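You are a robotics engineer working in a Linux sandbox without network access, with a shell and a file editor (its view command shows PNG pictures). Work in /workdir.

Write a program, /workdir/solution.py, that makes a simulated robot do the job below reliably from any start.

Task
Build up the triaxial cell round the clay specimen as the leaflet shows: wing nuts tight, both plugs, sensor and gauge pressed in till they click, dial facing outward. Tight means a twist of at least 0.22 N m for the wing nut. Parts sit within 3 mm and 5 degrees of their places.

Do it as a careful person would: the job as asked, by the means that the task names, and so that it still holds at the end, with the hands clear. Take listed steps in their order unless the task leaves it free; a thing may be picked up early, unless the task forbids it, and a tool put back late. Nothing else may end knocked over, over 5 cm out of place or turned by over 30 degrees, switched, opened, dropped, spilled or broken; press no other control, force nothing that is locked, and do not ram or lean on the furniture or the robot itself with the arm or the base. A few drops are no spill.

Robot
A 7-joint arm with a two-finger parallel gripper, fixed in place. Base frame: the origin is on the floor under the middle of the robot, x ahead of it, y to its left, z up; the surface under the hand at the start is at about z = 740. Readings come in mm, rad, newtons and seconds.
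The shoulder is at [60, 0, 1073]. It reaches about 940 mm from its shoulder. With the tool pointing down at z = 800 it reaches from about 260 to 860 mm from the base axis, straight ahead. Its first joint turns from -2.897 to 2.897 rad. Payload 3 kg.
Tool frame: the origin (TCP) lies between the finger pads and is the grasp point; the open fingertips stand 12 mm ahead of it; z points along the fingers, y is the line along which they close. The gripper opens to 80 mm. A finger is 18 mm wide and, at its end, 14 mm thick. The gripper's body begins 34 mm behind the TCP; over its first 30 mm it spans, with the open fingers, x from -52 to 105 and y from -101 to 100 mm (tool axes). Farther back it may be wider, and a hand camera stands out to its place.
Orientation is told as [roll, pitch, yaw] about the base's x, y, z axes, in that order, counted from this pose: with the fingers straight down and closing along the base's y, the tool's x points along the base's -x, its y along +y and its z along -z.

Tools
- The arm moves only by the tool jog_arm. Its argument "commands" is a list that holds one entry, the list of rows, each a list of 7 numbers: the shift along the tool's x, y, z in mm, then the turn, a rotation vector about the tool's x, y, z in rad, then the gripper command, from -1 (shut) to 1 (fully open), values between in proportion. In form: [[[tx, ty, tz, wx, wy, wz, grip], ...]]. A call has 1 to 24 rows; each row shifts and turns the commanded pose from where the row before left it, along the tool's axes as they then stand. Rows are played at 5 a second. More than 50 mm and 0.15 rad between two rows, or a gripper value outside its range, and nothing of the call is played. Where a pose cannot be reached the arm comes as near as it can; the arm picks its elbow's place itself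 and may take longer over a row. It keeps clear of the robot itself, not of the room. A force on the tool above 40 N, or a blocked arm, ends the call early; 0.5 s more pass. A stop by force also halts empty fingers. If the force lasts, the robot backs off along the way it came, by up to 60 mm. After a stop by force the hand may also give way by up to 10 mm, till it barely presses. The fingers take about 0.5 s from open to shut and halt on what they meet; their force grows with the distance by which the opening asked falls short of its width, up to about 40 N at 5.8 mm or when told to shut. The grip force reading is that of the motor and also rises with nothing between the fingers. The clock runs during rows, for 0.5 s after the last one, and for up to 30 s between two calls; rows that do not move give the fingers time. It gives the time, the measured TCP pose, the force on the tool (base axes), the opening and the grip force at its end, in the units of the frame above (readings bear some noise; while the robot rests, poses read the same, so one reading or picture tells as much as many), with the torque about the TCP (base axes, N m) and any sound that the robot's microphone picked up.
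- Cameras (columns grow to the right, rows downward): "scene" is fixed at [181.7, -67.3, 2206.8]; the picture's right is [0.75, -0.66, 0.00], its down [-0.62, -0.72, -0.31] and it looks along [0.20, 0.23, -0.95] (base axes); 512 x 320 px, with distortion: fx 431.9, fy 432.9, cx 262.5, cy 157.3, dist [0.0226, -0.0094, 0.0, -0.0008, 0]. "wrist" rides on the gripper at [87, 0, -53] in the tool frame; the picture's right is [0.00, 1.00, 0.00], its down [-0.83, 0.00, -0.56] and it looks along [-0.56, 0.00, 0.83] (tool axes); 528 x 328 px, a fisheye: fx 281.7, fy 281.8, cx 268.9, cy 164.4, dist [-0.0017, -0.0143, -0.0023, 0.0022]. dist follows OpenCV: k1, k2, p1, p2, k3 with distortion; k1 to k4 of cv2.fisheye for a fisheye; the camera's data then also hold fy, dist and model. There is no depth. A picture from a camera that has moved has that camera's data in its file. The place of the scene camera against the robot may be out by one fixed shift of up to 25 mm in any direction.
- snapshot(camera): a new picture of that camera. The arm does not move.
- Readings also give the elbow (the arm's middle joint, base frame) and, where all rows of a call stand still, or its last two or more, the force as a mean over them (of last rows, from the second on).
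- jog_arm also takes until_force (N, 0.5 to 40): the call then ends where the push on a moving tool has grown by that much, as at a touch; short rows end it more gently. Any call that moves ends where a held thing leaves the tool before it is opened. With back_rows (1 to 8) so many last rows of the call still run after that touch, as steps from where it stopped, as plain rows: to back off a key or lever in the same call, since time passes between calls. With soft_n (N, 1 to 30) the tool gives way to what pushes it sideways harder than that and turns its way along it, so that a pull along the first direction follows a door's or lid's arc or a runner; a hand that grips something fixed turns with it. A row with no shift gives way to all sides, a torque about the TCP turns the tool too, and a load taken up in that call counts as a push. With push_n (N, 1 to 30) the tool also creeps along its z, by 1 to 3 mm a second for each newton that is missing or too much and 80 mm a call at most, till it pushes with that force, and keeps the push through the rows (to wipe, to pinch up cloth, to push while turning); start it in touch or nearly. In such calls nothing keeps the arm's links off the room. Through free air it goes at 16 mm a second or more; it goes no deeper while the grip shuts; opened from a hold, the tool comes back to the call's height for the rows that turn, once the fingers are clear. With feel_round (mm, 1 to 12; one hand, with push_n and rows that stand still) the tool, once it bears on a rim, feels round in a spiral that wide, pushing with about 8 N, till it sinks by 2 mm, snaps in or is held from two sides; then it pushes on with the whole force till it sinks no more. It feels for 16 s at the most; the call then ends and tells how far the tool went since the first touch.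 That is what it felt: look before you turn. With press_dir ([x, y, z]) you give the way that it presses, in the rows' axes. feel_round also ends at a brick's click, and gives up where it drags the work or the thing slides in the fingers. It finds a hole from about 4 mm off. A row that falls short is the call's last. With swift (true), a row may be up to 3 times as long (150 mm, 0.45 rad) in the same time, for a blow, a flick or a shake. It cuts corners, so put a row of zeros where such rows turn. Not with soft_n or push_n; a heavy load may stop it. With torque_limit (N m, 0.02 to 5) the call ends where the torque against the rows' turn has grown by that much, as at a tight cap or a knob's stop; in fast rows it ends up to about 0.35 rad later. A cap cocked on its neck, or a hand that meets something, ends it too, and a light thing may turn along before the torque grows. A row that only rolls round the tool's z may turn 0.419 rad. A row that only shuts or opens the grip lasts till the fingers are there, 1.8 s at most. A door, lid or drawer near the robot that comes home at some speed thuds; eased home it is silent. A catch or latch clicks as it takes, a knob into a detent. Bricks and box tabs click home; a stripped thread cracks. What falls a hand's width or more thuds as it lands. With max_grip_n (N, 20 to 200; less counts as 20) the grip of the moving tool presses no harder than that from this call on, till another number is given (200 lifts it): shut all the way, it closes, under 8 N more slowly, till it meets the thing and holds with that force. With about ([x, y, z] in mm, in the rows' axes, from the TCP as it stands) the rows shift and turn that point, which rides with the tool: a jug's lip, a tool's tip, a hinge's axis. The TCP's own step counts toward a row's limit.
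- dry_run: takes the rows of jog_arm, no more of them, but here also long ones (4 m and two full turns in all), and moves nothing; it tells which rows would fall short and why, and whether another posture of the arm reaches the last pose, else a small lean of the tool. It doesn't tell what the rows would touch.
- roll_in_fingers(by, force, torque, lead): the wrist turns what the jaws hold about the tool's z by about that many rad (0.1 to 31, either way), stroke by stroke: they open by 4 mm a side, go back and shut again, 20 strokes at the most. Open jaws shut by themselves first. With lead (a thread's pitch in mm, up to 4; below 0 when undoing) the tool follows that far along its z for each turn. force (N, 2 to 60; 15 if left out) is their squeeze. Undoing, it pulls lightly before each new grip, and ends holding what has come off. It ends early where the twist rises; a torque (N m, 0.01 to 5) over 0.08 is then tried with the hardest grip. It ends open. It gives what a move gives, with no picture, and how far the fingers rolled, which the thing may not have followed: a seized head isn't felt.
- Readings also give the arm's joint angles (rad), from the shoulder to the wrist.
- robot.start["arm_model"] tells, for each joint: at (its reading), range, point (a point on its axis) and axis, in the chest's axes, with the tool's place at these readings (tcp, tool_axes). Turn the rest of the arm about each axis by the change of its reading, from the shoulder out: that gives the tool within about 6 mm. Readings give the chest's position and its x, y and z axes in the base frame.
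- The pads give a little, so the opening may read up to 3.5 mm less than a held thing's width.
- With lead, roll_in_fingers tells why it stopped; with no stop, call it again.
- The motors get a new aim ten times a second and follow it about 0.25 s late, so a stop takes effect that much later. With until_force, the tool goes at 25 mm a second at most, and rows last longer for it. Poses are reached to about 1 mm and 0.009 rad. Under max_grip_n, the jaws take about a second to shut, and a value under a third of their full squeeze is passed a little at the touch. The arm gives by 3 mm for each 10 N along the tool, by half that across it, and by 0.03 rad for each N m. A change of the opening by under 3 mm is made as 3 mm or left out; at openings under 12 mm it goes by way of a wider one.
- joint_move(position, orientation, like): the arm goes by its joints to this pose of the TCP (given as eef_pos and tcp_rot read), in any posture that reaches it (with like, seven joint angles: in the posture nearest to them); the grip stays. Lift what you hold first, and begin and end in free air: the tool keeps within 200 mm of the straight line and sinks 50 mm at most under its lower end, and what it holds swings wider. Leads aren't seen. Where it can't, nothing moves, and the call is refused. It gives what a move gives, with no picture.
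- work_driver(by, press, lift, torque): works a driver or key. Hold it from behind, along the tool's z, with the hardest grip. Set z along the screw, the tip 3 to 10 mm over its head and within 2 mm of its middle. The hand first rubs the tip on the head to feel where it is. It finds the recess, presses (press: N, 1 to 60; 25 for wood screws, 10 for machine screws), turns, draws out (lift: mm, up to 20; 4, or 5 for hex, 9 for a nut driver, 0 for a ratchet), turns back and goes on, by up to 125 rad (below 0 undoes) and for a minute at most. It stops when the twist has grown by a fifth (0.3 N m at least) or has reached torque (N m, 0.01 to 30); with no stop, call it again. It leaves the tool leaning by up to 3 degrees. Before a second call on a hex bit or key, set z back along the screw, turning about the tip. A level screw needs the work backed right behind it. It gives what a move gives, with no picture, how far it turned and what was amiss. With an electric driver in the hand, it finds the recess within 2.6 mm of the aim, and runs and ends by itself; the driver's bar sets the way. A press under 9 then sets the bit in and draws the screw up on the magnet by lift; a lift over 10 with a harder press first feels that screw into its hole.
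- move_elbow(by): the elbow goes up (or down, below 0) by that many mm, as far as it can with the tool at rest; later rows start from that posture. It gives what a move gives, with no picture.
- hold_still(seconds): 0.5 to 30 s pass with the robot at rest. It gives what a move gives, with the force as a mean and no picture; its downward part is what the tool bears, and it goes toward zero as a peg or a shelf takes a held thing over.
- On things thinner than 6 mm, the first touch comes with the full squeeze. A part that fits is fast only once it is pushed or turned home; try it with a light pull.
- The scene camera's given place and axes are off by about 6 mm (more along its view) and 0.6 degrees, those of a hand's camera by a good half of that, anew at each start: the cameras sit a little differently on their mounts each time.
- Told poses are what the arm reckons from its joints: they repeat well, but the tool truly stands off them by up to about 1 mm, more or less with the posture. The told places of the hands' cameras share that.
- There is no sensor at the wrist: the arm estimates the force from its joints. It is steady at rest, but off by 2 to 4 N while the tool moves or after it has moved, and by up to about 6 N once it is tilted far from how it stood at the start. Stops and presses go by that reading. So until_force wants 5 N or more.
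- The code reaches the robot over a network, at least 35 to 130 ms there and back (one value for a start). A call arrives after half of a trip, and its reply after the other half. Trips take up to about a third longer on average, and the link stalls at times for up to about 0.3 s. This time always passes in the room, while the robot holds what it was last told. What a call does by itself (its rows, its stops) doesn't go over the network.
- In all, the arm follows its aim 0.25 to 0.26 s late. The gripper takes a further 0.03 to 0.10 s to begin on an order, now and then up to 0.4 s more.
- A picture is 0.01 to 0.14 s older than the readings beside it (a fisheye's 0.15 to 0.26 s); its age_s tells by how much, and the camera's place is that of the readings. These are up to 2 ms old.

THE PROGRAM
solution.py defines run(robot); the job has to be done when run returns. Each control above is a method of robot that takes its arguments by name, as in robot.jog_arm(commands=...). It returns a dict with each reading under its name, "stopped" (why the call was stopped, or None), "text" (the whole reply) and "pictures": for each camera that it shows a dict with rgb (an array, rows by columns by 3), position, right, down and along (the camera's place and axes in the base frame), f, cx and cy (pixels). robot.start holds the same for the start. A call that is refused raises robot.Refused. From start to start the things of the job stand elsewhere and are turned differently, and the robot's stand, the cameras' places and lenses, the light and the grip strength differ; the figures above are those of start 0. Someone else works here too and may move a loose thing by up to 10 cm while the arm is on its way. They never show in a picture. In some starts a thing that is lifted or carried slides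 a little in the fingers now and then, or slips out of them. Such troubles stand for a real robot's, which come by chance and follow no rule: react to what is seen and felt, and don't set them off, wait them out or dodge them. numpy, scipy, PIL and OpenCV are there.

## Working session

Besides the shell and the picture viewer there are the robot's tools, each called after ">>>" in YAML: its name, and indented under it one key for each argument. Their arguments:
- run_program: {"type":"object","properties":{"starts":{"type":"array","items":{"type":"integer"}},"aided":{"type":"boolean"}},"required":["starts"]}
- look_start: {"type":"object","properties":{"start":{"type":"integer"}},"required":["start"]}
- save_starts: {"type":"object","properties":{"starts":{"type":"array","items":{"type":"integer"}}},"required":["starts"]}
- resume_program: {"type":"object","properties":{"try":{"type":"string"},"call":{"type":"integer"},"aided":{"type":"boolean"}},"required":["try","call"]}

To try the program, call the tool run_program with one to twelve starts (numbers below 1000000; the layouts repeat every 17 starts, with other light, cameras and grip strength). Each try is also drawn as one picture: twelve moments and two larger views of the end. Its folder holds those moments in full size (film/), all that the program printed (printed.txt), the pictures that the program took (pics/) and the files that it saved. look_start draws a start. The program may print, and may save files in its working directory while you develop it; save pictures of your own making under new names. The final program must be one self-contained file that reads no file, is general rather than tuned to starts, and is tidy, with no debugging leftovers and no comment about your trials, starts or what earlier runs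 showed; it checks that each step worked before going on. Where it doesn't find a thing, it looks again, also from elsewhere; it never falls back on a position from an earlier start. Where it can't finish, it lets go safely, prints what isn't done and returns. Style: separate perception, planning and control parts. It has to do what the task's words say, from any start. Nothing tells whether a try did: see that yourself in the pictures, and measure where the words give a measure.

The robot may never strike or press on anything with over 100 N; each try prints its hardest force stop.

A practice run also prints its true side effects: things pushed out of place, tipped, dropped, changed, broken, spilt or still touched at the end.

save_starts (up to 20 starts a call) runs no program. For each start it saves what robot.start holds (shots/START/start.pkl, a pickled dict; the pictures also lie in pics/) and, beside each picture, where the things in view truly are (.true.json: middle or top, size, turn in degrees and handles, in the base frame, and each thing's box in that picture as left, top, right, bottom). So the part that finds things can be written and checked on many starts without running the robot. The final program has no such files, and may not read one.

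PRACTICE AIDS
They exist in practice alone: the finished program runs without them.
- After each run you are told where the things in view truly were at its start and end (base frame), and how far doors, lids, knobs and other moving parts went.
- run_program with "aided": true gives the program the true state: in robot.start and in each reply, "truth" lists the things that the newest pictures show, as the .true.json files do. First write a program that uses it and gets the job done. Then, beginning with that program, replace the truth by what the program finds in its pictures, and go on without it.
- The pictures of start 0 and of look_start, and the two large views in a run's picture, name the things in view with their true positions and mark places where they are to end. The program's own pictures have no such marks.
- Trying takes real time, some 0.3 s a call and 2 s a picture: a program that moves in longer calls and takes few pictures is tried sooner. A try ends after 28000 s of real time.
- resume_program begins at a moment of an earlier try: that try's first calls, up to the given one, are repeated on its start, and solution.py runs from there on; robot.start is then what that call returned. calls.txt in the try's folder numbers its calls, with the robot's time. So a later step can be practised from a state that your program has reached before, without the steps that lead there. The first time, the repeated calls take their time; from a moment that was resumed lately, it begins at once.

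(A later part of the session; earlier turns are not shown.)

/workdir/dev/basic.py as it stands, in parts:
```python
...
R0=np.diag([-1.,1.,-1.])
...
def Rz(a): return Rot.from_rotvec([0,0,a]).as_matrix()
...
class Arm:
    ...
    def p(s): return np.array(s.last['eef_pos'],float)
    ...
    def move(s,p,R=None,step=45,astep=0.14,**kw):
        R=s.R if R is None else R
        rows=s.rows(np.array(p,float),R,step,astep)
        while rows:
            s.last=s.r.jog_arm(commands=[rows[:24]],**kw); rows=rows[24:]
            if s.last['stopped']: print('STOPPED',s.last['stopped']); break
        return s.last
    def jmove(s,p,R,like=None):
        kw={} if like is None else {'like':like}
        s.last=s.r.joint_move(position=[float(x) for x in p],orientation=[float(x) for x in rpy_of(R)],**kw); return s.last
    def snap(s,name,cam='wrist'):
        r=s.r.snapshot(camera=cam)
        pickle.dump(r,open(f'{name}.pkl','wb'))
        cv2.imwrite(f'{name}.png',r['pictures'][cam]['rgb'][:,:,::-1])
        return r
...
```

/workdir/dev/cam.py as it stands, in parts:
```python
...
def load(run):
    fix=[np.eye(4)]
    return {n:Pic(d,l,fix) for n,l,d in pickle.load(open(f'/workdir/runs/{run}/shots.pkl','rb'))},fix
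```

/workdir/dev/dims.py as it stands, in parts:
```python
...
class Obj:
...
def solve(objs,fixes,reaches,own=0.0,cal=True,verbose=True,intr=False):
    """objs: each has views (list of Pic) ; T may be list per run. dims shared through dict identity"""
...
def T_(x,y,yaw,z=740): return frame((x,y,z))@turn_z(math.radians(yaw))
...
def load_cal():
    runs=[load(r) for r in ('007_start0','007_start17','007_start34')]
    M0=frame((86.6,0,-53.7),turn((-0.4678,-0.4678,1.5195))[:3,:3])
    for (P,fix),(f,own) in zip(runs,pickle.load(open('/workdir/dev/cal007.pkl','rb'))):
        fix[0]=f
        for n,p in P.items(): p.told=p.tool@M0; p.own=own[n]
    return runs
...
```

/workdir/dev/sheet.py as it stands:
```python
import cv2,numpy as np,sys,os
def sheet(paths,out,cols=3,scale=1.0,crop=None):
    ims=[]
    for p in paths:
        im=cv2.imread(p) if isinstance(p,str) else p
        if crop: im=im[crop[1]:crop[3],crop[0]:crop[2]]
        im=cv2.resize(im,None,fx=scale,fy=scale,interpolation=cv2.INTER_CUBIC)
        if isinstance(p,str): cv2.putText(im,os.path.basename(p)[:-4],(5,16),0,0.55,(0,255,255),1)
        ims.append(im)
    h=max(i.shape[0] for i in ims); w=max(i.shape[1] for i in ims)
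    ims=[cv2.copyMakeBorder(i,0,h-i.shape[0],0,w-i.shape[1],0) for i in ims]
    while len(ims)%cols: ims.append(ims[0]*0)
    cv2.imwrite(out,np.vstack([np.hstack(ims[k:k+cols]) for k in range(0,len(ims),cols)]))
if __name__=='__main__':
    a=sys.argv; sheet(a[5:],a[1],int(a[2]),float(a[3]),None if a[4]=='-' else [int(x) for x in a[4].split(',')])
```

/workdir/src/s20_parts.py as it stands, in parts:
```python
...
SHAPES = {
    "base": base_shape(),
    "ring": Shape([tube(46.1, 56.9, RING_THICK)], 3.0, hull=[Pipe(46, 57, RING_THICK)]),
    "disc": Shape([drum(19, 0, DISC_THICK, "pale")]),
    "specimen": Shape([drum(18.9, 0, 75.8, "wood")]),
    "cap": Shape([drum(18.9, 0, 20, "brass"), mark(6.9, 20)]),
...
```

View /workdir/dev/a.png

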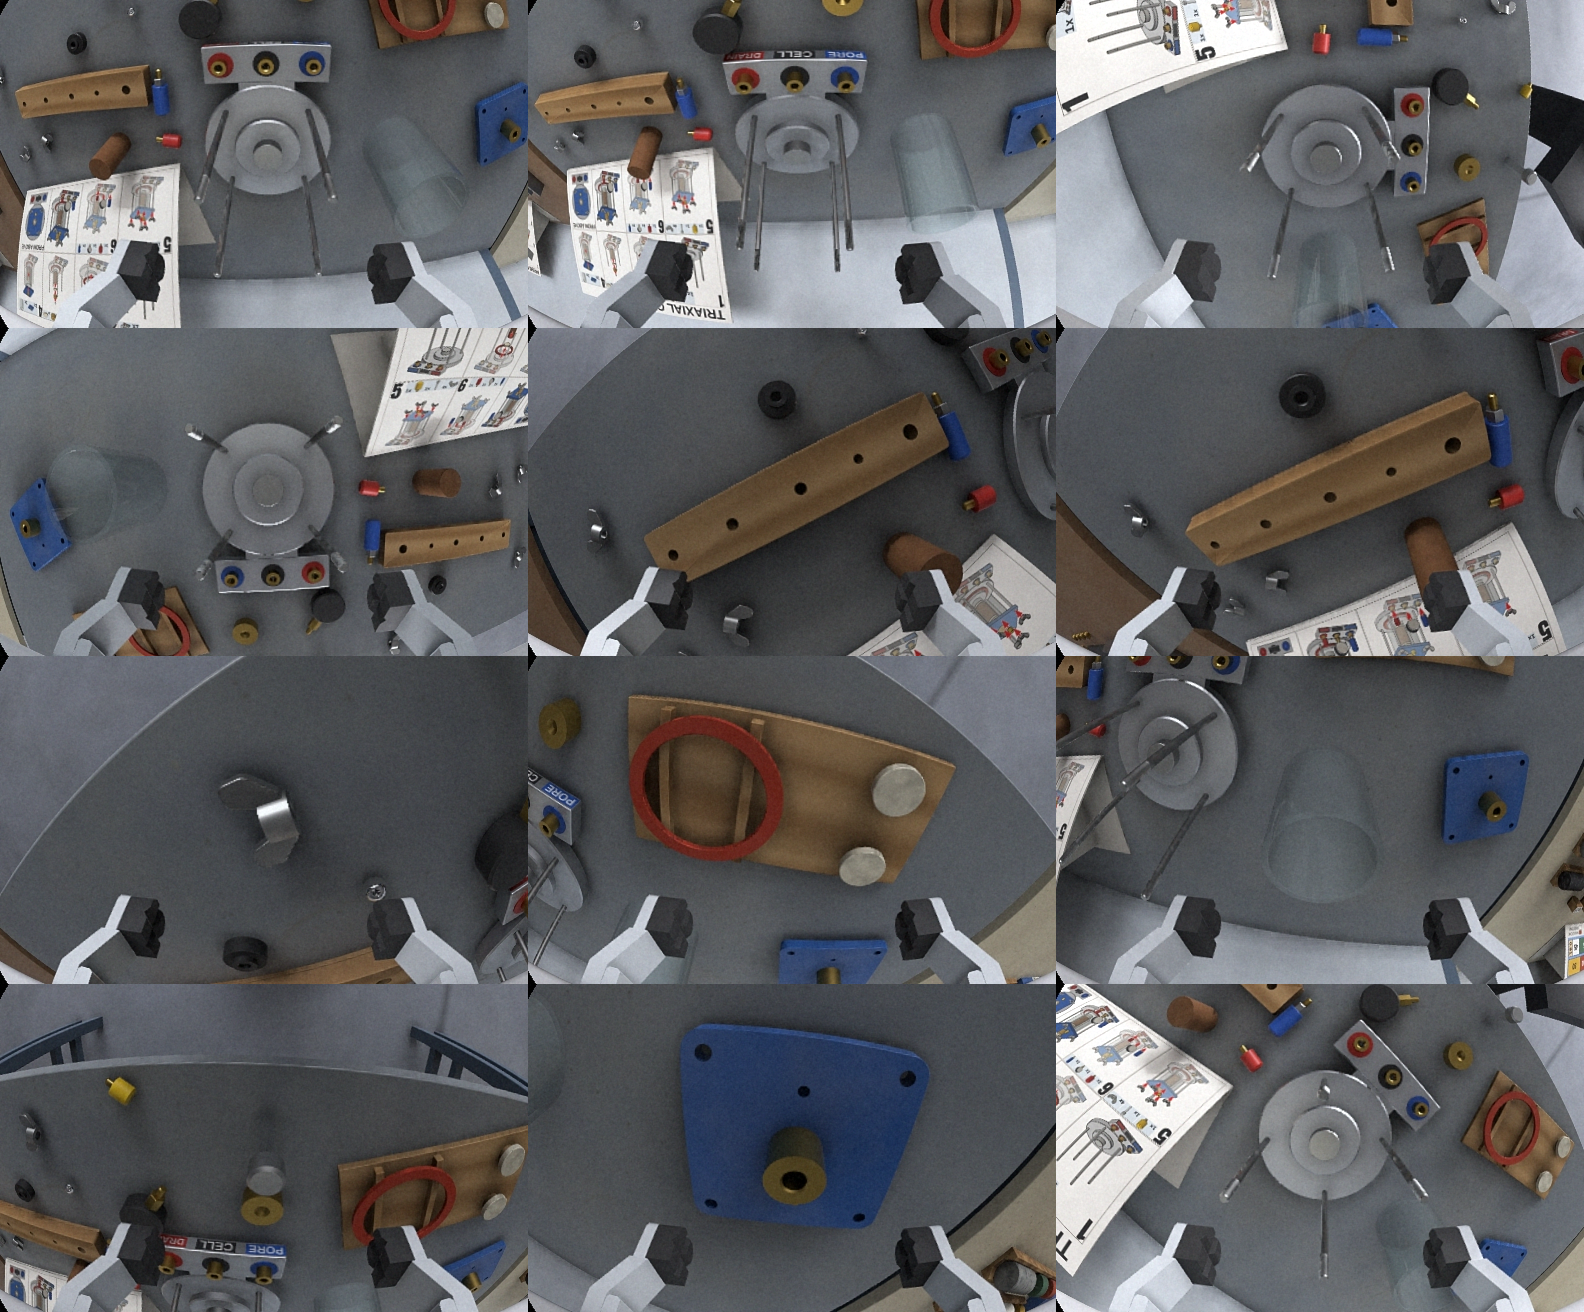

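```bash
cd /workdir && cat > dev/poses0.py <<'EOF'
exec(open('/workdir/dev/dims.py').read())
import pickle
exec(open('/workdir/src/s20_parts.py').read())
runs=load_cal(); P,fix=runs[0]
print(fix[0])
def fit(kind,T,views,dof=(0,1,5)):
    o=Obj(lambda:SHAPES[kind],{},T,[P[v] for v in P if v.startswith(views)],dof)
    solve([o],[],[6,4,3,2,2],cal=False,verbose=False)
    print(kind,o.T[:3,3].round(2),round(math.degrees(heading(o.T[:3,0])),2))
    return o.T
B=np.array([525,409])+26*np.array([math.sin(math.radians(48)),math.cos(math.radians(48))])
R={}
R['base']=fit('base',T_(*B,-48),'base')
R['head']=fit('head',T_(232,705,-21),'head')
R['ring']=fit('ring',T_(258,420,0,757),'tray',(0,1))
R['disc1']=fit('disc',T_(128,454,0,757.3),'tray',(0,1))
R['disc2']=fit('disc',T_(163,516,0,757.3),'tray',(0,1))
R['wall']=fit('wall',T_(420,577,0),'wall',(0,1))
R['specimen']=fit('specimen',T_(702,251,0),'block',(0,1))
R['cap']=fit('cap',T_(358,318,0),('ram','tray','base'),(0,1))
R['ram']=fit('ram',T_(298,259,0),('ram'),(0,1))
pickle.dump((R,fix[0]),open('/workdir/dev/poses0.pkl','wb'))
EOF
python3 dev/poses0.py
cat > dev/e2.py <<'EOF'
def show(tag,r):
    print(tag,np.round(r['eef_pos'],2),np.round(r['tcp_rot'],4),'F',r['force'],r.get('mean force'),'w',r['width'],r['gripper_force'],r['stopped'],'t',r['time_s'],np.round(r['joint angles'],2))
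def run(robot):
    a=Arm(robot)
    a.move([a.p[0],a.p[1],1050])
    for ang in np.linspace(1.5,0,6):
        a.move([60+560*math.cos(ang),560*math.sin(ang)-30,1050],Rz(0)@R0)
    show('there',a.last)
    a.last=robot.move_elbow(by=300); show('elbow',a.last); print(a.last['text'])
    a.grip=-0.9
    a.move([620,-30,780],R0); show('low',a.last)
    for k in range(3):
        a.move([620,-30,780],R0); show('corr',a.last)
    for k in range(3):
        a.last=robot.jog_arm(commands=[[[0,0,0,0,0,0,a.grip]]*2]); show('zero',a.last)
    for k in range(4):
        a.last=robot.jog_arm(commands=[[[0.3,0,0,0,0,0.002,a.grip]]]); show('0.3',a.last)
    a.last=robot.jog_arm(commands=[[[0,0,2,0,0,0,a.grip]]*20],until_force=5); show('touch',a.last); print(a.last['text'])
    for k in range(2):
        a.last=robot.jog_arm(commands=[[[0,0,0,0,0,0,a.grip]]*3]); show('zero',a.last)
    for k in range(4):
        a.last=robot.jog_arm(commands=[[[0,0,1,0,0,0,a.grip]]]); show('+1',a.last)
    for k in range(2):
        a.last=robot.jog_arm(commands=[[[0,0,0,0,0,0,a.grip]]*3]); show('zero',a.last)
    for k in range(8):
        a.last=robot.jog_arm(commands=[[[0,0,-1,0,0,0,a.grip]]]); show('-1',a.last)
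    a.last=robot.jog_arm(commands=[[[0,0,0.5,0,0,0,a.grip]]*20],until_force=5); show('touch slow',a.last)
    a.move([620,-30,780],R0); show('up',a.last)
    a.last=robot.jog_arm(commands=[[[0,0,10,0,0,0,a.grip]]*4],until_force=5); show('touch fast',a.last)
    a.move([620,-30,780],R0); show('up',a.last)
    a.last=robot.jog_arm(commands=[[[0,0,10,0,0,0,a.grip]]*4+[[0,0,-1,0,0,0,a.grip]]],until_force=5,back_rows=1); show('touch back',a.last)
    a.last=robot.jog_arm(commands=[[[0,0,0,0,0,0,a.grip]]*10],push_n=10); show('push',a.last); print(a.last['text'])
    a.last=robot.jog_arm(commands=[[[0,0,0,0,0,0,a.grip]]*3]); show('zero',a.last)
    a.move([620,-30,1050],R0)
    # ring
    P,fix=pickle.load(open('/workdir/dev/poses0.pkl','rb'))
    ring=P['ring'][:3,3]; R=Rz(math.radians(-30))@R0
    a.grip=50/40-1
    a.move([ring[0],ring[1],1050],R); a.move([ring[0],ring[1],790],R); a.move([ring[0],ring[1],790],R); show('over',a.last)
    a.move([ring[0],ring[1],766],R,step=5,until_force=6); show('in',a.last)
    a.snap('r0')
    for w in (58,62,66,70):
        a.grip=w/40-1
        a.last=robot.jog_arm(commands=[[[0,0,0,0,0,0,a.grip]]*4],max_grip_n=20); show(f'open {w}',a.last)
        a.snap(f'r{w}')
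    a.move([ring[0],ring[1],800],R,step=10); show('lift',a.last); print(a.last['text']); a.snap('r_lift')
    a.move([ring[0],ring[1],1000],R); show('lift',a.last); a.snap('r_high')
    B=P['base']; yaw=heading(B[:3,0])+math.pi/2; R=Rz(yaw)@R0
    a.move([B[0,3],B[1,3],1000],R); a.move([B[0,3],B[1,3],1000],R); show('over base',a.last); a.snap('r_over')
    a.move([B[0,3],B[1,3],810],R,step=20,until_force=8); a.move([B[0,3],B[1,3],810],R); show('low',a.last); a.snap('r_low')
    a.move([B[0,3],B[1,3],775],R,step=2,until_force=5); show('touch',a.last); a.snap('r_touch')
    a.grip=50/40-1
    a.last=robot.jog_arm(commands=[[[0,0,0,0,0,0,a.grip]]*4]); show('let go',a.last); print(a.last['text']); a.snap('r_free')
    a.move([B[0,3],B[1,3],1000],R,step=20); a.snap('r_end')
def heading(v): return math.atan2(v[1],v[0])
EOF
cat dev/basic.py dev/e2.py > solution.py
```

```text
[[ 1.     0.006  0.001  1.16 ]
 [-0.006  1.     0.003  0.769]
 [-0.001 -0.003  1.     4.521]
 [ 0.     0.     0.     1.   ]]
base [544.21 426.03 740.  ] -47.59
head [232.09 705.3  740.  ] -20.9
ring [258.05 420.04 757.  ] 0.0
disc [127.24 453.48 757.3 ] 0.0
disc [163.11 515.96 757.3 ] 0.0
wall [420.24 577.39 740.  ] 0.0
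specimen [701.45 251.09 740.  ] 0.0
cap [357.94 317.62 740.  ] 0.0
ram [298.18 258.99 740.  ] 0.0
```

>>> run_program:
  starts: [0]

```text
start 0: the program ran to its end; ended at 97 s after 73 calls; force stops 1, the hardest at 40 N; side effects: none; picture: runs/008_start0/film.png
truly, at the start (base frame, mm): cell base middle [525.0, 409.0, 837.0], turned -48.0 degrees; red sealing ring middle [258.0, 420.0, 759.0], turned -30.0 degrees; porous disc middle [128.0, 454.0, 760.0], turned -30.0 degrees; clay specimen middle [702.0, 251.0, 778.0], turned 102.0 degrees; porous disc middle [163.0, 516.0, 760.0], turned -30.0 degrees; brass loading cap middle [358.0, 318.0, 750.0], turned -173.0 degrees; clear cell wall middle [420.0, 577.0, 812.0], turned -26.0 degrees; blue cell head middle [232.0, 705.0, 763.0], turned -21.0 degrees; loading ram middle [298.0, 259.0, 778.0], turned 156.0 degrees; wing nut middle [481.0, 99.0, 749.0], turned 35.0 degrees; wing nut middle [878.0, 74.0, 749.0], turned -13.0 degrees; wing nut middle [758.0, -42.0, 749.0], turned 4.0 degrees; wing nut middle [801.0, 122.0, 749.0], turned -176.0 degrees; yellow vent plug middle [362.0, 158.0, 748.0], turned -82.0 degrees; blue pressure sensor middle [579.0, 265.0, 751.0], turned -142.0 degrees; pressure gauge middle [453.0, 249.0, 751.0], turned 98.0 degrees
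truly, at the end (base frame, mm): cell base middle [525.0, 409.0, 837.0], turned -48.0 degrees; red sealing ring middle [544.0, 426.0, 765.0], turned 43.0 degrees; porous disc middle [128.0, 454.0, 760.0], turned -30.0 degrees; clay specimen middle [702.0, 251.0, 778.0], turned 102.0 degrees; porous disc middle [163.0, 516.0, 760.0], turned -30.0 degrees; brass loading cap middle [358.0, 318.0, 750.0], turned -173.0 degrees; steel ball middle [513.0, 168.0, 747.0], turned -83.0 degrees; clear cell wall middle [420.0, 577.0, 812.0], turned -26.0 degrees; blue cell head middle [232.0, 705.0, 763.0], turned -21.0 degrees; wing nut middle [481.0, 99.0, 749.0], turned 35.0 degrees; wing nut middle [878.0, 74.0, 749.0], turned -13.0 degrees; wing nut middle [758.0, -42.0, 749.0], turned 4.0 degrees; wing nut middle [801.0, 122.0, 749.0], turned -176.0 degrees; blue pressure sensor middle [579.0, 265.0, 751.0], turned -142.0 degrees; pressure gauge middle [453.0, 249.0, 751.0], turned 98.0 degrees; red blanking plug middle [637.0, 314.0, 750.0], turned -58.0 degrees
.76]
open 70 [258.4 420.2 766.2] [ 0.002  0.004 -0.524] F [0.2, -0.1, -0.1] [0.4, -0.17, -0.12] w 64.3 0.1 None t 73.7 [ 1.    0.43  0.1   2.48 -0.15  0.24  1.76]
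lift [257.2 419.4 800. ] [ 0.002  0.004 -0.524] F [0.9, -0.5, -1.0] None w 64.3 0.0 None t 75.1 [ 0.98  0.32  0.13  2.51 -0.12  0.31  1.74]
time_s: 75.1
eef_pos: [257.2, 419.4, 800.0]
tcp_rot: [0.002, 0.004, -0.524]
force: [0.9, -0.5, -1.0]
moment: [0.09, -0.03, 0.0]
width: 64.3
gripper_force: 0.0
joint angles: [0.981, 0.325, 0.127, 2.506, -0.12, 0.312, 1.738]
elbow: [150.0, 154.1, 1345.9]
joints allow a turn about the tool's z of: [1.047, -6.109]
chest position: [0.0, 0.0, 1072.7]
chest axes: [[1.0, 0.0, 0.0], [0.0, 1.0, 0.0], [0.0, 0.0, 1.0]]
lift [258.5 421.2 999.1] [-0.009 -0.002 -0.524] F [1.0, 0.5, -1.9] None w 64.3 0.0 None t 76.7 [ 0.93 -0.15  0.2   2.44  0.04  0.86  1.63]
over base [545.3 426.  999.3] [ 0.002 -0.005  0.736] F [-0.7, 0.7, 0.9] None w 64.3 0.1 None t 80.1 [ 0.66  0.36  0.07  1.78 -0.03  1.    0.  ]
low [544.7 426.1 810.1] [-0.009  0.     0.742] F [0.6, -0.7, -1.3] None w 64.3 0.0 None t 89.0 [ 0.7   0.66  0.02  1.83 -0.04  0.65  0.  ]
STOPPED stopped in row 15: the force on the tool changed by as much as was asked; the commanded pose now lies on the row's line, as far along as the tool got
touch [544.5 426.7 786.3] [0.    0.002 0.743] F [0.5, -0.3, 0.1] None w 64.3 0.1 stopped in row 15: the force on the tool changed by as much as was asked; the commanded pose now lies on the row's line, as far along as the tool got t 92.7 [ 0.7   0.71  0.03  1.82 -0.03  0.62 -0.  ]
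let go [544.6 426.9 786.3] [0.    0.    0.743] F [0.7, -1.1, -0.9] [-0.66, -1.02, 3.81] w 49.3 0.1 stopped in row 1: the force on the tool passed its limit at 40 N (the readings are from after the stop); the commanded pose is now the measured one t 93.8 [ 0.7   0.71  0.03  1.82 -0.03  0.62 -0.  ]
time_s: 93.8
eef_pos: [544.6, 426.9, 786.3]
tcp_rot: [0.0, 0.0, 0.743]
force: [0.7, -1.1, -0.9]
mean force: [-0.66, -1.02, 3.81]
moment: [-0.07, 0.05, -0.02]
width: 49.3
gripper_force: 0.1
joint angles: [0.695, 0.71, 0.028, 1.815, -0.03, 0.616, -0.002]
elbow: [265.0, 174.2, 1259.1]
joints allow a turn about the tool's z of: [2.618, -4.189]
chest position: [0.0, 0.0, 1072.7]
chest axes: [[1.0, 0.0, 0.0], [0.0, 1.0, 0.0], [0.0, 0.0, 1.0]]
stops so far: 1, the hardest at 40 N
stopped in row 1: the force on the tool passed its limit at 40 N (the readings are from after the stop); the commanded pose is now the measured one
```

```bash
cd /workdir && grep -v '^chest\|^time_s\|^eef_pos\|^tcp_rot\|^joint\|^elbow:\|^width\|^gripper_f' runs/008_start0/printed.txt | cut -c1-260 | head -80; python3 dev/sheet.py dev/a.png 3 1.0 - runs/008_start0/r{0,70,_lift,_over,_low,_touch,_free,_end}.png
```

```text
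there [ 619.8  -29.2 1049.6] [ 0.002 -0.002 -0.003] F [1.1, -1.0, -1.0] None w 79.9 0.2 None t 10.1 [ 0.57  0.07 -0.63  2.05  0.05  1.03 -0.09]
elbow [ 619.7  -29.2 1049.5] [ 0.002 -0.002 -0.003] F [1.0, -0.9, -0.9] None w 79.9 0.0 None t 10.9 [ 0.57  0.07 -0.63  2.05  0.05  1.03 -0.09]
force: [1.0, -0.9, -0.9]
moment: [0.05, 0.0, -0.04]
out of reach, approached as far as the arm can: row 1
low [620.6 -30.3 780.1] [ 0.002 -0.002 -0.003] F [-0.2, -0.7, 0.6] None w 4.4 0.1 None t 12.7 [ 0.38  0.6  -0.4   2.13  0.49  0.49 -0.39]
corr [620.4 -30.  779.9] [ 0.002 -0.003 -0.003] F [0.4, -0.5, 0.0] None w 4.4 0.1 None t 13.4 [ 0.38  0.6  -0.4   2.13  0.49  0.49 -0.39]
corr [619.5 -29.6 780.3] [-0.003  0.002  0.005] F [1.2, -0.1, -1.3] None w 4.4 0.1 None t 14.2 [ 0.39  0.6  -0.4   2.13  0.48  0.5  -0.38]
corr [620.3 -30.1 779.5] [-0.004  0.002 -0.002] F [1.2, 0.1, -0.7] None w 4.4 0.1 None t 14.9 [ 0.39  0.6  -0.4   2.13  0.48  0.5  -0.38]
zero [620.1 -31.4 779.8] [-0.004  0.002 -0.003] F [0.8, -0.7, -1.4] [1.12, -0.2, -1.01] w 4.4 0.0 None t 16.6 [ 0.39  0.6  -0.4   2.13  0.48  0.5  -0.38]
zero [620.1 -31.5 779.8] [-0.004  0.002 -0.003] F [0.8, -0.7, -1.1] [0.77, -0.73, -1.12] w 4.4 0.1 None t 17.6 [ 0.39  0.6  -0.4   2.13  0.48  0.5  -0.38]
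zero [620.1 -31.5 779.8] [-0.004  0.002 -0.003] F [0.8, -0.5, -1.2] [0.77, -0.68, -1.12] w 4.4 0.0 None t 18.5 [ 0.39  0.6  -0.4   2.13  0.48  0.5  -0.38]
0.3 [620.1 -31.5 779.8] [-0.004  0.002 -0.003] F [0.9, -0.8, -1.1] None w 4.4 0.1 None t 19.2 [ 0.39  0.6  -0.4   2.13  0.48  0.5  -0.38]
0.3 [619.4 -30.7 779.8] [-0.004  0.002 -0.003] F [0.1, -0.7, -0.9] None w 4.4 0.0 None t 20.0 [ 0.39  0.6  -0.4   2.13  0.48  0.49 -0.38]
0.3 [619.4 -30.7 779.8] [-0.004  0.002 -0.003] F [0.1, -0.6, -0.9] None w 4.4 0.1 None t 20.8 [ 0.39  0.6  -0.4   2.13  0.48  0.49 -0.38]
0.3 [619.  -31.1 779.8] [-0.004  0.002 -0.003] F [0.4, -1.1, -1.2] None w 4.4 0.1 None t 21.5 [ 0.39  0.6  -0.4   2.14  0.48  0.49 -0.38]
touch [618.8 -31.1 752.3] [-0.004  0.002 -0.003] F [0.9, -0.5, 0.4] None w 4.4 0.1 stopped in row 16: the force on the tool changed by as much as was asked; the commanded pose now lies on the row's line, as far along as the tool got t 25.4 [ 0.36  0.67 -0.37  
force: [0.9, -0.5, 0.4]
moment: [0.04, 0.06, 0.09]
stopped in row 16: the force on the tool changed by as much as was asked; the commanded pose now lies on the row's line, as far along as the tool got
zero [618.8 -31.1 752.3] [-0.004  0.002 -0.003] F [1.1, -0.3, 0.0] [0.96, -0.55, 0.12] w 4.4 0.0 None t 26.5 [ 0.37  0.67 -0.37  2.11  0.53  0.46 -0.42]
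zero [618.9 -31.  752.3] [-0.004  0.002 -0.003] F [1.0, -0.4, 0.1] [1.01, -0.41, 0.02] w 4.4 0.0 None t 27.7 [ 0.37  0.67 -0.37  2.11  0.53  0.46 -0.42]
+1 [618.9 -31.1 752.3] [-0.004  0.002 -0.003] F [0.2, -0.3, 2.5] None w 4.4 0.1 None t 28.4 [ 0.36  0.67 -0.37  2.11  0.53  0.45 -0.42]
+1 [618.8 -31.1 752.2] [ 0.     0.    -0.009] F [0.0, 0.2, 4.4] None w 4.4 0.1 None t 29.2 [ 0.36  0.67 -0.37  2.11  0.54  0.45 -0.42]
+1 [618.8 -31.1 752.2] [ 0.     0.    -0.009] F [-1.4, 0.5, 7.2] None w 4.4 0.0 None t 29.9 [ 0.36  0.67 -0.37  2.11  0.54  0.45 -0.42]
+1 [618.8 -31.1 752.2] [ 0.     0.    -0.009] F [-2.7, 0.5, 9.8] None w 4.4 0.2 None t 30.7 [ 0.36  0.67 -0.37  2.11  0.54  0.45 -0.42]
zero [618.8 -31.1 752.2] [ 0.     0.    -0.009] F [-2.5, 0.5, 9.4] [-2.39, 0.42, 9.43] w 4.4 0.2 None t 31.8 [ 0.36  0.67 -0.37  2.11  0.54  0.45 -0.42]
zero [618.8 -31.1 752.2] [ 0.     0.    -0.009] F [-2.4, 0.5, 9.4] [-2.4, 0.42, 9.44] w 4.4 0.7 None t 33.0 [ 0.36  0.67 -0.37  2.11  0.54  0.45 -0.42]
-1 [618.8 -31.1 752.2] [ 0.     0.    -0.009] F [-1.4, 0.1, 6.9] None w 4.4 0.7 None t 33.7 [ 0.36  0.67 -0.37  2.11  0.54  0.45 -0.42]
-1 [618.8 -31.1 752.2] [ 0.     0.    -0.009] F [-0.2, 0.1, 4.5] None w 4.4 0.2 None t 34.5 [ 0.36  0.67 -0.37  2.11  0.54  0.45 -0.42]
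-1 [618.8 -31.1 752.2] [ 0.     0.    -0.009] F [0.6, 0.2, 2.3] None w 4.4 0.0 None t 35.2 [ 0.36  0.67 -0.37  2.11  0.54  0.45 -0.42]
-1 [618.7 -31.1 752.3] [-0.002  0.002 -0.009] F [1.0, 0.0, -0.1] None w 4.4 0.1 None t 36.0 [ 0.36  0.67 -0.37  2.11  0.53  0.45 -0.42]
-1 [618.7 -31.  753.2] [-0.002  0.    -0.009] F [0.2, -0.8, -0.7] None w 4.4 0.0 None t 36.7 [ 0.36  0.66 -0.37  2.11  0.53  0.46 -0.41]
-1 [618.6 -31.  754.3] [-0.002  0.    -0.009] F [1.9, -0.5, -0.8] None w 4.4 0.0 None t 37.5 [ 0.36  0.66 -0.37  2.11  0.53  0.46 -0.41]
-1 [618.5 -31.  755.2] [-0.002  0.    -0.009] F [1.4, 0.4, 0.1] None w 4.4 0.0 None t 38.2 [ 0.37  0.66 -0.38  2.12  0.53  0.46 -0.41]
-1 [618.6 -30.9 756.3] [-0.002  0.    -0.009] F [2.0, 0.2, 0.5] None w 4.4 0.0 None t 39.0 [ 0.37  0.66 -0.38  2.12  0.53  0.46 -0.41]
touch slow [618.5 -31.1 752.4] [-0.002  0.002 -0.009] F [0.6, -0.4, 1.3] None w 4.4 0.1 stopped in row 13: the force on the tool changed by as much as was asked; the commanded pose now lies on the row's line, as far along as the tool got t 42.2 [ 0.36  0.67 -0
up [620.1 -30.1 780.2] [-0.002  0.     0.002] F [0.8, 0.0, -2.1] None w 4.4 0.1 None t 42.9 [ 0.39  0.6  -0.41  2.13  0.49  0.5  -0.39]
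touch fast [620.4 -29.8 752.5] [-0.002  0.001  0.002] F [-0.1, -0.2, 1.9] None w 4.4 0.1 stopped in row 4: the force on the tool changed by as much as was asked; the commanded pose now lies on the row's line, as far along as the tool got t 45.0 [ 0.35  0.67 -0
up [619.3 -30.1 779.5] [ 0.005 -0.003  0.   ] F [1.1, -0.1, -1.0] None w 4.4 0.0 None t 45.7 [ 0.38  0.6  -0.39  2.14  0.49  0.49 -0.39]
touch back [619.7 -30.1 753.3] [ 0.005 -0.003  0.   ] F [0.8, -0.1, -0.6] None w 4.4 0.2 None t 48.5 [ 0.34  0.66 -0.35  2.11  0.52  0.45 -0.42]
push [619.9 -29.9 752.4] [ 0.002 -0.002 -0.002] F [-2.7, -0.6, 9.6] [-2.89, -0.55, 9.74] w 4.4 0.0 None t 51.0 [ 0.34  0.66 -0.35  2.11  0.52  0.45 -0.41]
force: [-2.7, -0.6, 9.6]
mean force: [-2.89, -0.55, 9.74]
moment: [0.04, 0.29, 0.04]
zero [619.9 -29.9 752.4] [ 0.002 -0.002 -0.002] F [-2.6, -0.5, 9.5] [-2.7, -0.63, 9.53] w 4.4 0.0 None t 52.2 [ 0.34  0.66 -0.35  2.11  0.52  0.45 -0.41]
over [258.1 419.9 789.8] [ 0.    -0.005 -0.523] F [0.8, 0.3, 0.3] None w 50.3 0.0 None t 61.3 [ 1.    0.36  0.11  2.49 -0.14  0.3   1.76]
in [257.9 419.1 765.9] [ 0.002  0.003 -0.522] F [0.0, -0.7, 0.1] None w 50.3 0.0 None t 62.8 [ 1.    0.43  0.09  2.48 -0.15  0.24  1.76]
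open 58 [258.4 420.3 766.2] [ 0.002  0.004 -0.523] F [0.6, -0.2, 0.1] [0.36, -0.22, -0.06] w 58.5 0.2 None t 64.4 [ 1.    0.43  0.1   2.48 -0.15  0.24  1.76]
open 62 [258.4 420.3 766.2] [ 0.002  0.004 -0.523] F [0.4, -0.1, 0.0] [0.41, -0.14, -0.07] w 61.9 0.0 None t 65.8 [ 1.    0.43  0.1   2.48 -0.15  0.24  1.76]
open 66 [258.4 420.2 766.2] [ 0.002  0.004 -0.522] F [0.6, -0.2, 0.0] [0.47, -0.18, -0.1] w 62.9 0.1 None t 67.5 [ 1.    0.43  0.1   2.48 -0.15  0.24  1.76]
open 70 [258.4 420.2 766.2] [ 0.002  0.004 -0.524] F [0.2, -0.1, -0.1] [0.4, -0.17, -0.12] w 64.3 0.1 None t 73.7 [ 1.    0.43  0.1   2.48 -0.15  0.24  1.76]
lift [257.2 419.4 800. ] [ 0.002  0.004 -0.524] F [0.9, -0.5, -1.0] None w 64.3 0.0 None t 75.1 [ 0.98  0.32  0.13  2.51 -0.12  0.31  1.74]
force: [0.9, -0.5, -1.0]
moment: [0.09, -0.03, 0.0]
lift [258.5 421.2 999.1] [-0.009 -0.002 -0.524] F [1.0, 0.5, -1.9] None w 64.3 0.0 None t 76.7 [ 0.93 -0.15  0.2   2.44  0.04  0.86  1.63]
over base [545.3 426.  999.3] [ 0.002 -0.005  0.736] F [-0.7, 0.7, 0.9] None w 64.3 0.1 None t 80.1 [ 0.66  0.36  0.07  1.78 -0.03  1.    0.  ]
low [544.7 426.1 810.1] [-0.009  0.     0.742] F [0.6, -0.7, -1.3] None w 64.3 0.0 None t 89.0 [ 0.7   0.66  0.02  1.83 -0.04  0.65  0.  ]
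STOPPED stopped in row 15: the force on the tool changed by as much as was asked; the commanded pose now lies on the row's line, as far along as the tool got
touch [544.5 426.7 786.3] [0.    0.002 0.743] F [0.5, -0.3, 0.1] None w 64.3 0.1 stopped in row 15: the force on the tool changed by as much as was asked; the commanded pose now lies on the row's line, as far along as the tool got t 92.7 [ 0.7   0.71  0.03  1.
let go [544.6 426.9 786.3] [0.    0.    0.743] F [0.7, -1.1, -0.9] [-0.66, -1.02, 3.81] w 49.3 0.1 stopped in row 1: the force on the tool passed its limit at 40 N (the readings are from after the stop); the commanded pose is now the measured one t 93.8 [ 0.7 
force: [0.7, -1.1, -0.9]
mean force: [-0.66, -1.02, 3.81]
moment: [-0.07, 0.05, -0.02]
stops so far: 1, the hardest at 40 N
stopped in row 1: the force on the tool passed its limit at 40 N (the readings are from after the stop); the commanded pose is now the measured one
```

View /workdir/dev/a.png

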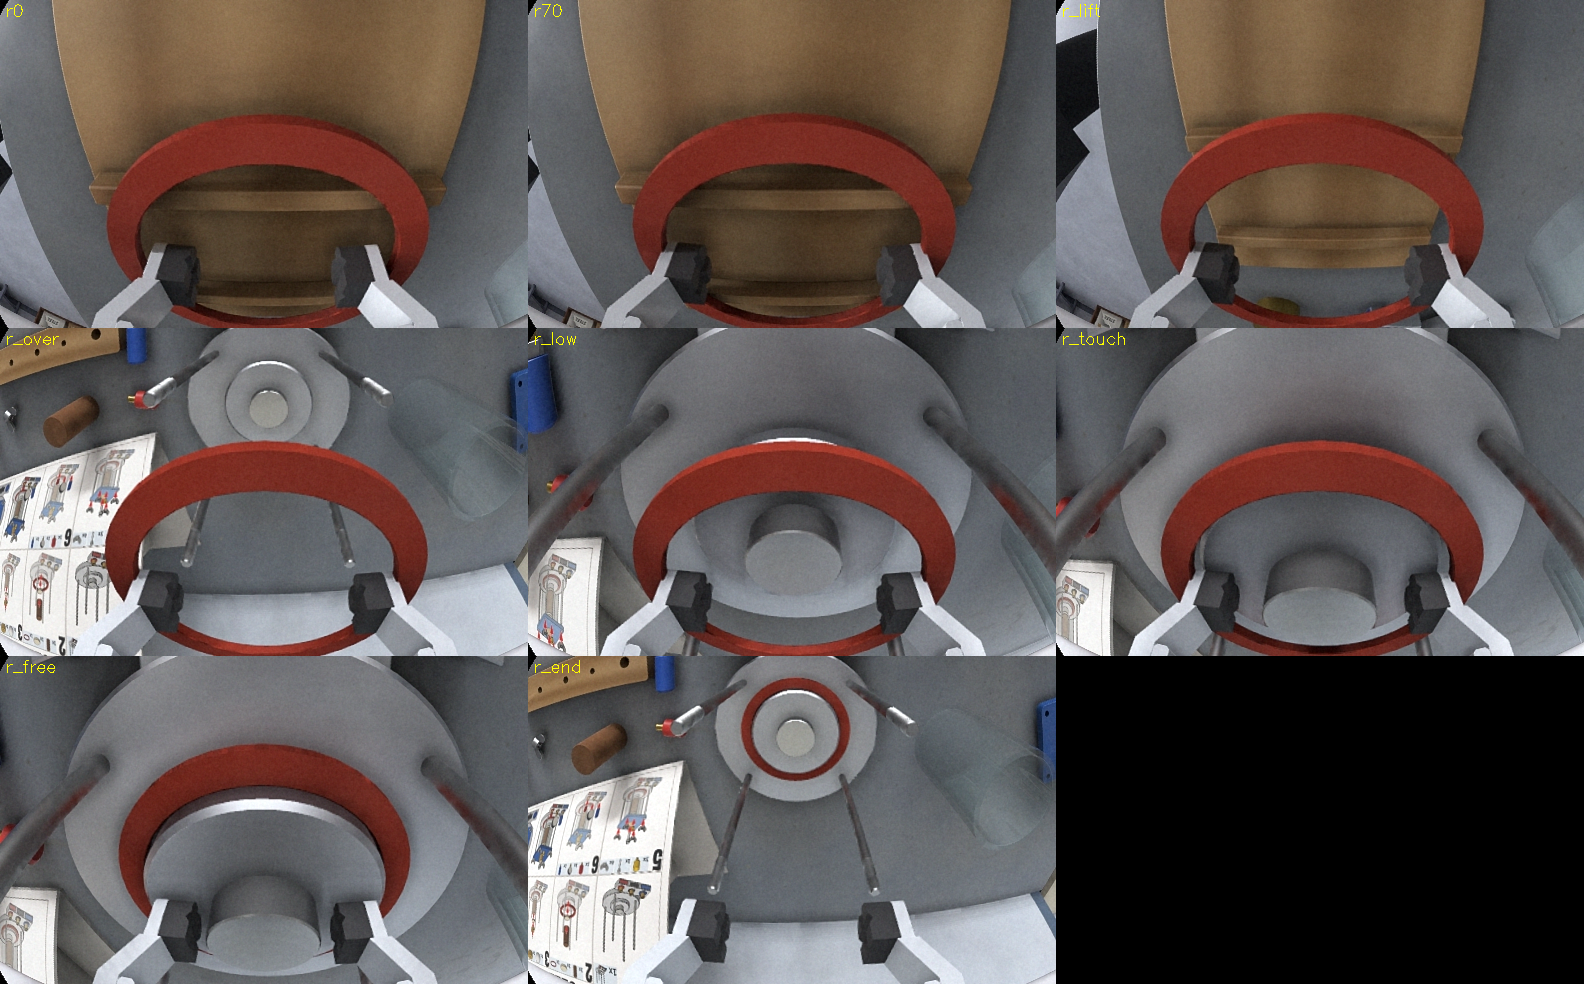

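```bash
cd /workdir
cat > dev/e3.py <<'EOF'
def show(tag,r):
    print(tag,np.round(r['eef_pos'],2),np.round(np.array(r['tcp_rot'])*1000),np.round(r['joint angles'],3))
def run(robot):
    a=Arm(robot)
    a.jmove([620,-30,1050],R0,like=[0,0.1,0,2,0,1,0]); show('jm',a.last); print(a.last['text'][-200:])
    J=lambda rows,**k: robot.jog_arm(commands=[[list(r)+[0]*(6-len(r))+[1] for r in rows]],**k)
    show('dn',J([(0,0,40)]*4))
    for k in range(6):
        J([(0,0,-15)]); show('rep',J([(0,0,15)]))
    for k in range(4):
        show('one call',J([(0,0,-15),(0,0,5),(0,0,5),(0,0,5)]))
    for k in range(3): show('hold',robot.hold_still(seconds=1))
    for k in range(3): show('zero',J([(0,0,0)]*2))
    for k in range(10): show('dn1',J([(0,0,1)]))
    for k in range(10): show('y.2',J([(0,0.2,0)]))
    for k in range(10): show('rz2',J([(0,0,0,0,0,0.002)]))
    for k in range(6): show('ry2',J([(0,0,0,0,0.002,0)]))
    for k in range(4):
        a.jmove([620,-30,890],R0); show('jm',a.last)
    r=robot.dry_run(commands=[[[0,0,10,0,0,0,1]]]); print(r)
EOF
cat dev/basic.py dev/e3.py > solution.py
```

```text
(no output)
```

>>> run_program:
  starts: [0]

```text
start 0: the program ran to its end; ended at 57 s after 65 calls; force stops 0; side effects: none; picture: runs/009_start0/film.png
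truly, at the start (base frame, mm): cell base middle [525.0, 409.0, 837.0], turned -48.0 degrees; red sealing ring middle [258.0, 420.0, 759.0], turned -30.0 degrees; porous disc middle [128.0, 454.0, 760.0], turned -30.0 degrees; clay specimen middle [702.0, 251.0, 778.0], turned 102.0 degrees; porous disc middle [163.0, 516.0, 760.0], turned -30.0 degrees; brass loading cap middle [358.0, 318.0, 750.0], turned -173.0 degrees; clear cell wall middle [420.0, 577.0, 812.0], turned -26.0 degrees; blue cell head middle [232.0, 705.0, 763.0], turned -21.0 degrees; loading ram middle [298.0, 259.0, 778.0], turned 156.0 degrees; wing nut middle [481.0, 99.0, 749.0], turned 35.0 degrees; wing nut middle [878.0, 74.0, 749.0], turned -13.0 degrees; wing nut middle [758.0, -42.0, 749.0], turned 4.0 degrees; wing nut middle [801.0, 122.0, 749.0], turned -176.0 degrees; yellow vent plug middle [362.0, 158.0, 748.0], turned -82.0 degrees; blue pressure sensor middle [579.0, 265.0, 751.0], turned -142.0 degrees; pressure gauge middle [453.0, 249.0, 751.0], turned 98.0 degrees
truly, at the end (base frame, mm): cell base middle [525.0, 409.0, 837.0], turned -48.0 degrees; red sealing ring middle [258.0, 420.0, 759.0], turned -30.0 degrees; porous disc middle [128.0, 454.0, 760.0], turned -30.0 degrees; clay specimen middle [702.0, 251.0, 778.0], turned 102.0 degrees; porous disc middle [163.0, 516.0, 760.0], turned -30.0 degrees; brass loading cap middle [358.0, 318.0, 750.0], turned -173.0 degrees; steel ball middle [513.0, 168.0, 747.0], turned -83.0 degrees; clear cell wall middle [420.0, 577.0, 812.0], turned -26.0 degrees; blue cell head middle [232.0, 705.0, 763.0], turned -21.0 degrees; loading ram middle [298.0, 259.0, 778.0], turned 156.0 degrees; wing nut middle [481.0, 99.0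, 749.0], turned 35.0 degrees; wing nut middle [878.0, 74.0, 749.0], turned -13.0 degrees; wing nut middle [758.0, -42.0, 749.0], turned 4.0 degrees; wing nut middle [801.0, 122.0, 749.0], turned -176.0 degrees; blue pressure sensor middle [579.0, 265.0, 751.0], turned -142.0 degrees; pressure gauge middle [453.0, 249.0, 751.0], turned 98.0 degrees
0.641 -0.129]
y.2 [620.7 -29.1 879.9] [2. 2. 0.] [ 0.143  0.33  -0.194  2.178  0.106  0.642 -0.127]
y.2 [620.6 -29.1 879.8] [2. 2. 1.] [ 0.143  0.33  -0.194  2.18   0.106  0.642 -0.127]
y.2 [619.5 -28.5 879.8] [2. 2. 1.] [ 0.143  0.328 -0.194  2.183  0.106  0.641 -0.126]
y.2 [619.6 -28.6 879.8] [2. 2. 1.] [ 0.143  0.328 -0.194  2.182  0.106  0.641 -0.126]
y.2 [619.6 -28.6 879.8] [2. 2. 1.] [ 0.143  0.328 -0.194  2.182  0.106  0.641 -0.126]
y.2 [619.6 -28.6 879.8] [2. 2. 1.] [ 0.143  0.328 -0.194  2.182  0.106  0.641 -0.126]
y.2 [619.6 -28.6 879.8] [2. 2. 1.] [ 0.143  0.328 -0.194  2.182  0.106  0.641 -0.126]
rz2 [619.6 -28.6 879.8] [2. 2. 1.] [ 0.143  0.328 -0.194  2.182  0.106  0.641 -0.126]
rz2 [619.6 -28.6 879.8] [2. 2. 1.] [ 0.143  0.328 -0.194  2.182  0.106  0.641 -0.126]
rz2 [620.  -28.2 879.9] [ 2.  2. -9.] [ 0.145  0.328 -0.194  2.18   0.106  0.642 -0.117]
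rz2 [620.  -28.2 880. ] [ 2.  2. -7.] [ 0.145  0.328 -0.194  2.18   0.106  0.642 -0.117]
rz2 [620.  -28.2 880. ] [ 2.  2. -7.] [ 0.145  0.328 -0.194  2.18   0.106  0.642 -0.117]
rz2 [620.  -28.2 880. ] [ 2.  2. -7.] [ 0.145  0.328 -0.194  2.18   0.106  0.642 -0.117]
rz2 [620.  -28.2 880. ] [  2.   2. -16.] [ 0.147  0.328 -0.195  2.18   0.106  0.642 -0.108]
rz2 [620.  -28.2 880. ] [  2.   2. -16.] [ 0.147  0.328 -0.195  2.18   0.106  0.642 -0.108]
rz2 [620.  -28.2 880. ] [  2.   2. -16.] [ 0.147  0.328 -0.195  2.18   0.106  0.642 -0.108]
rz2 [620.  -28.2 880. ] [  2.   2. -16.] [ 0.147  0.328 -0.195  2.18   0.106  0.642 -0.108]
ry2 [620.  -28.2 880. ] [  2.   2. -16.] [ 0.147  0.328 -0.195  2.18   0.106  0.642 -0.108]
ry2 [620.  -28.2 880. ] [  2.   2. -16.] [ 0.147  0.328 -0.195  2.18   0.106  0.642 -0.108]
ry2 [620.  -28.2 880. ] [  2.   2. -16.] [ 0.147  0.328 -0.195  2.18   0.106  0.642 -0.108]
ry2 [620.  -28.2 880. ] [  2.   2. -16.] [ 0.147  0.328 -0.195  2.18   0.106  0.642 -0.108]
ry2 [620.5 -27.9 879.9] [  0.  14. -16.] [ 0.147  0.333 -0.197  2.171  0.105  0.66  -0.106]
ry2 [620.4 -27.9 880. ] [  0.  14. -16.] [ 0.147  0.333 -0.197  2.171  0.105  0.66  -0.106]
jm [619.8 -29.9 890.1] [2. 2. 2.] [ 0.143  0.307 -0.197  2.18   0.098  0.665 -0.124]
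jm [619.9 -29.9 890. ] [2. 2. 2.] [ 0.143  0.307 -0.197  2.18   0.098  0.665 -0.122]
jm [619.9 -29.9 890. ] [2. 2. 2.] [ 0.143  0.307 -0.197  2.18   0.098  0.665 -0.122]
jm [619.9 -29.9 890.1] [2. 2. 2.] [ 0.143  0.307 -0.197  2.18   0.098  0.665 -0.122]
{'stopped': None, 'text': 'every row is in reach', 'every row is in reach': '', 'pictures': {}}
```

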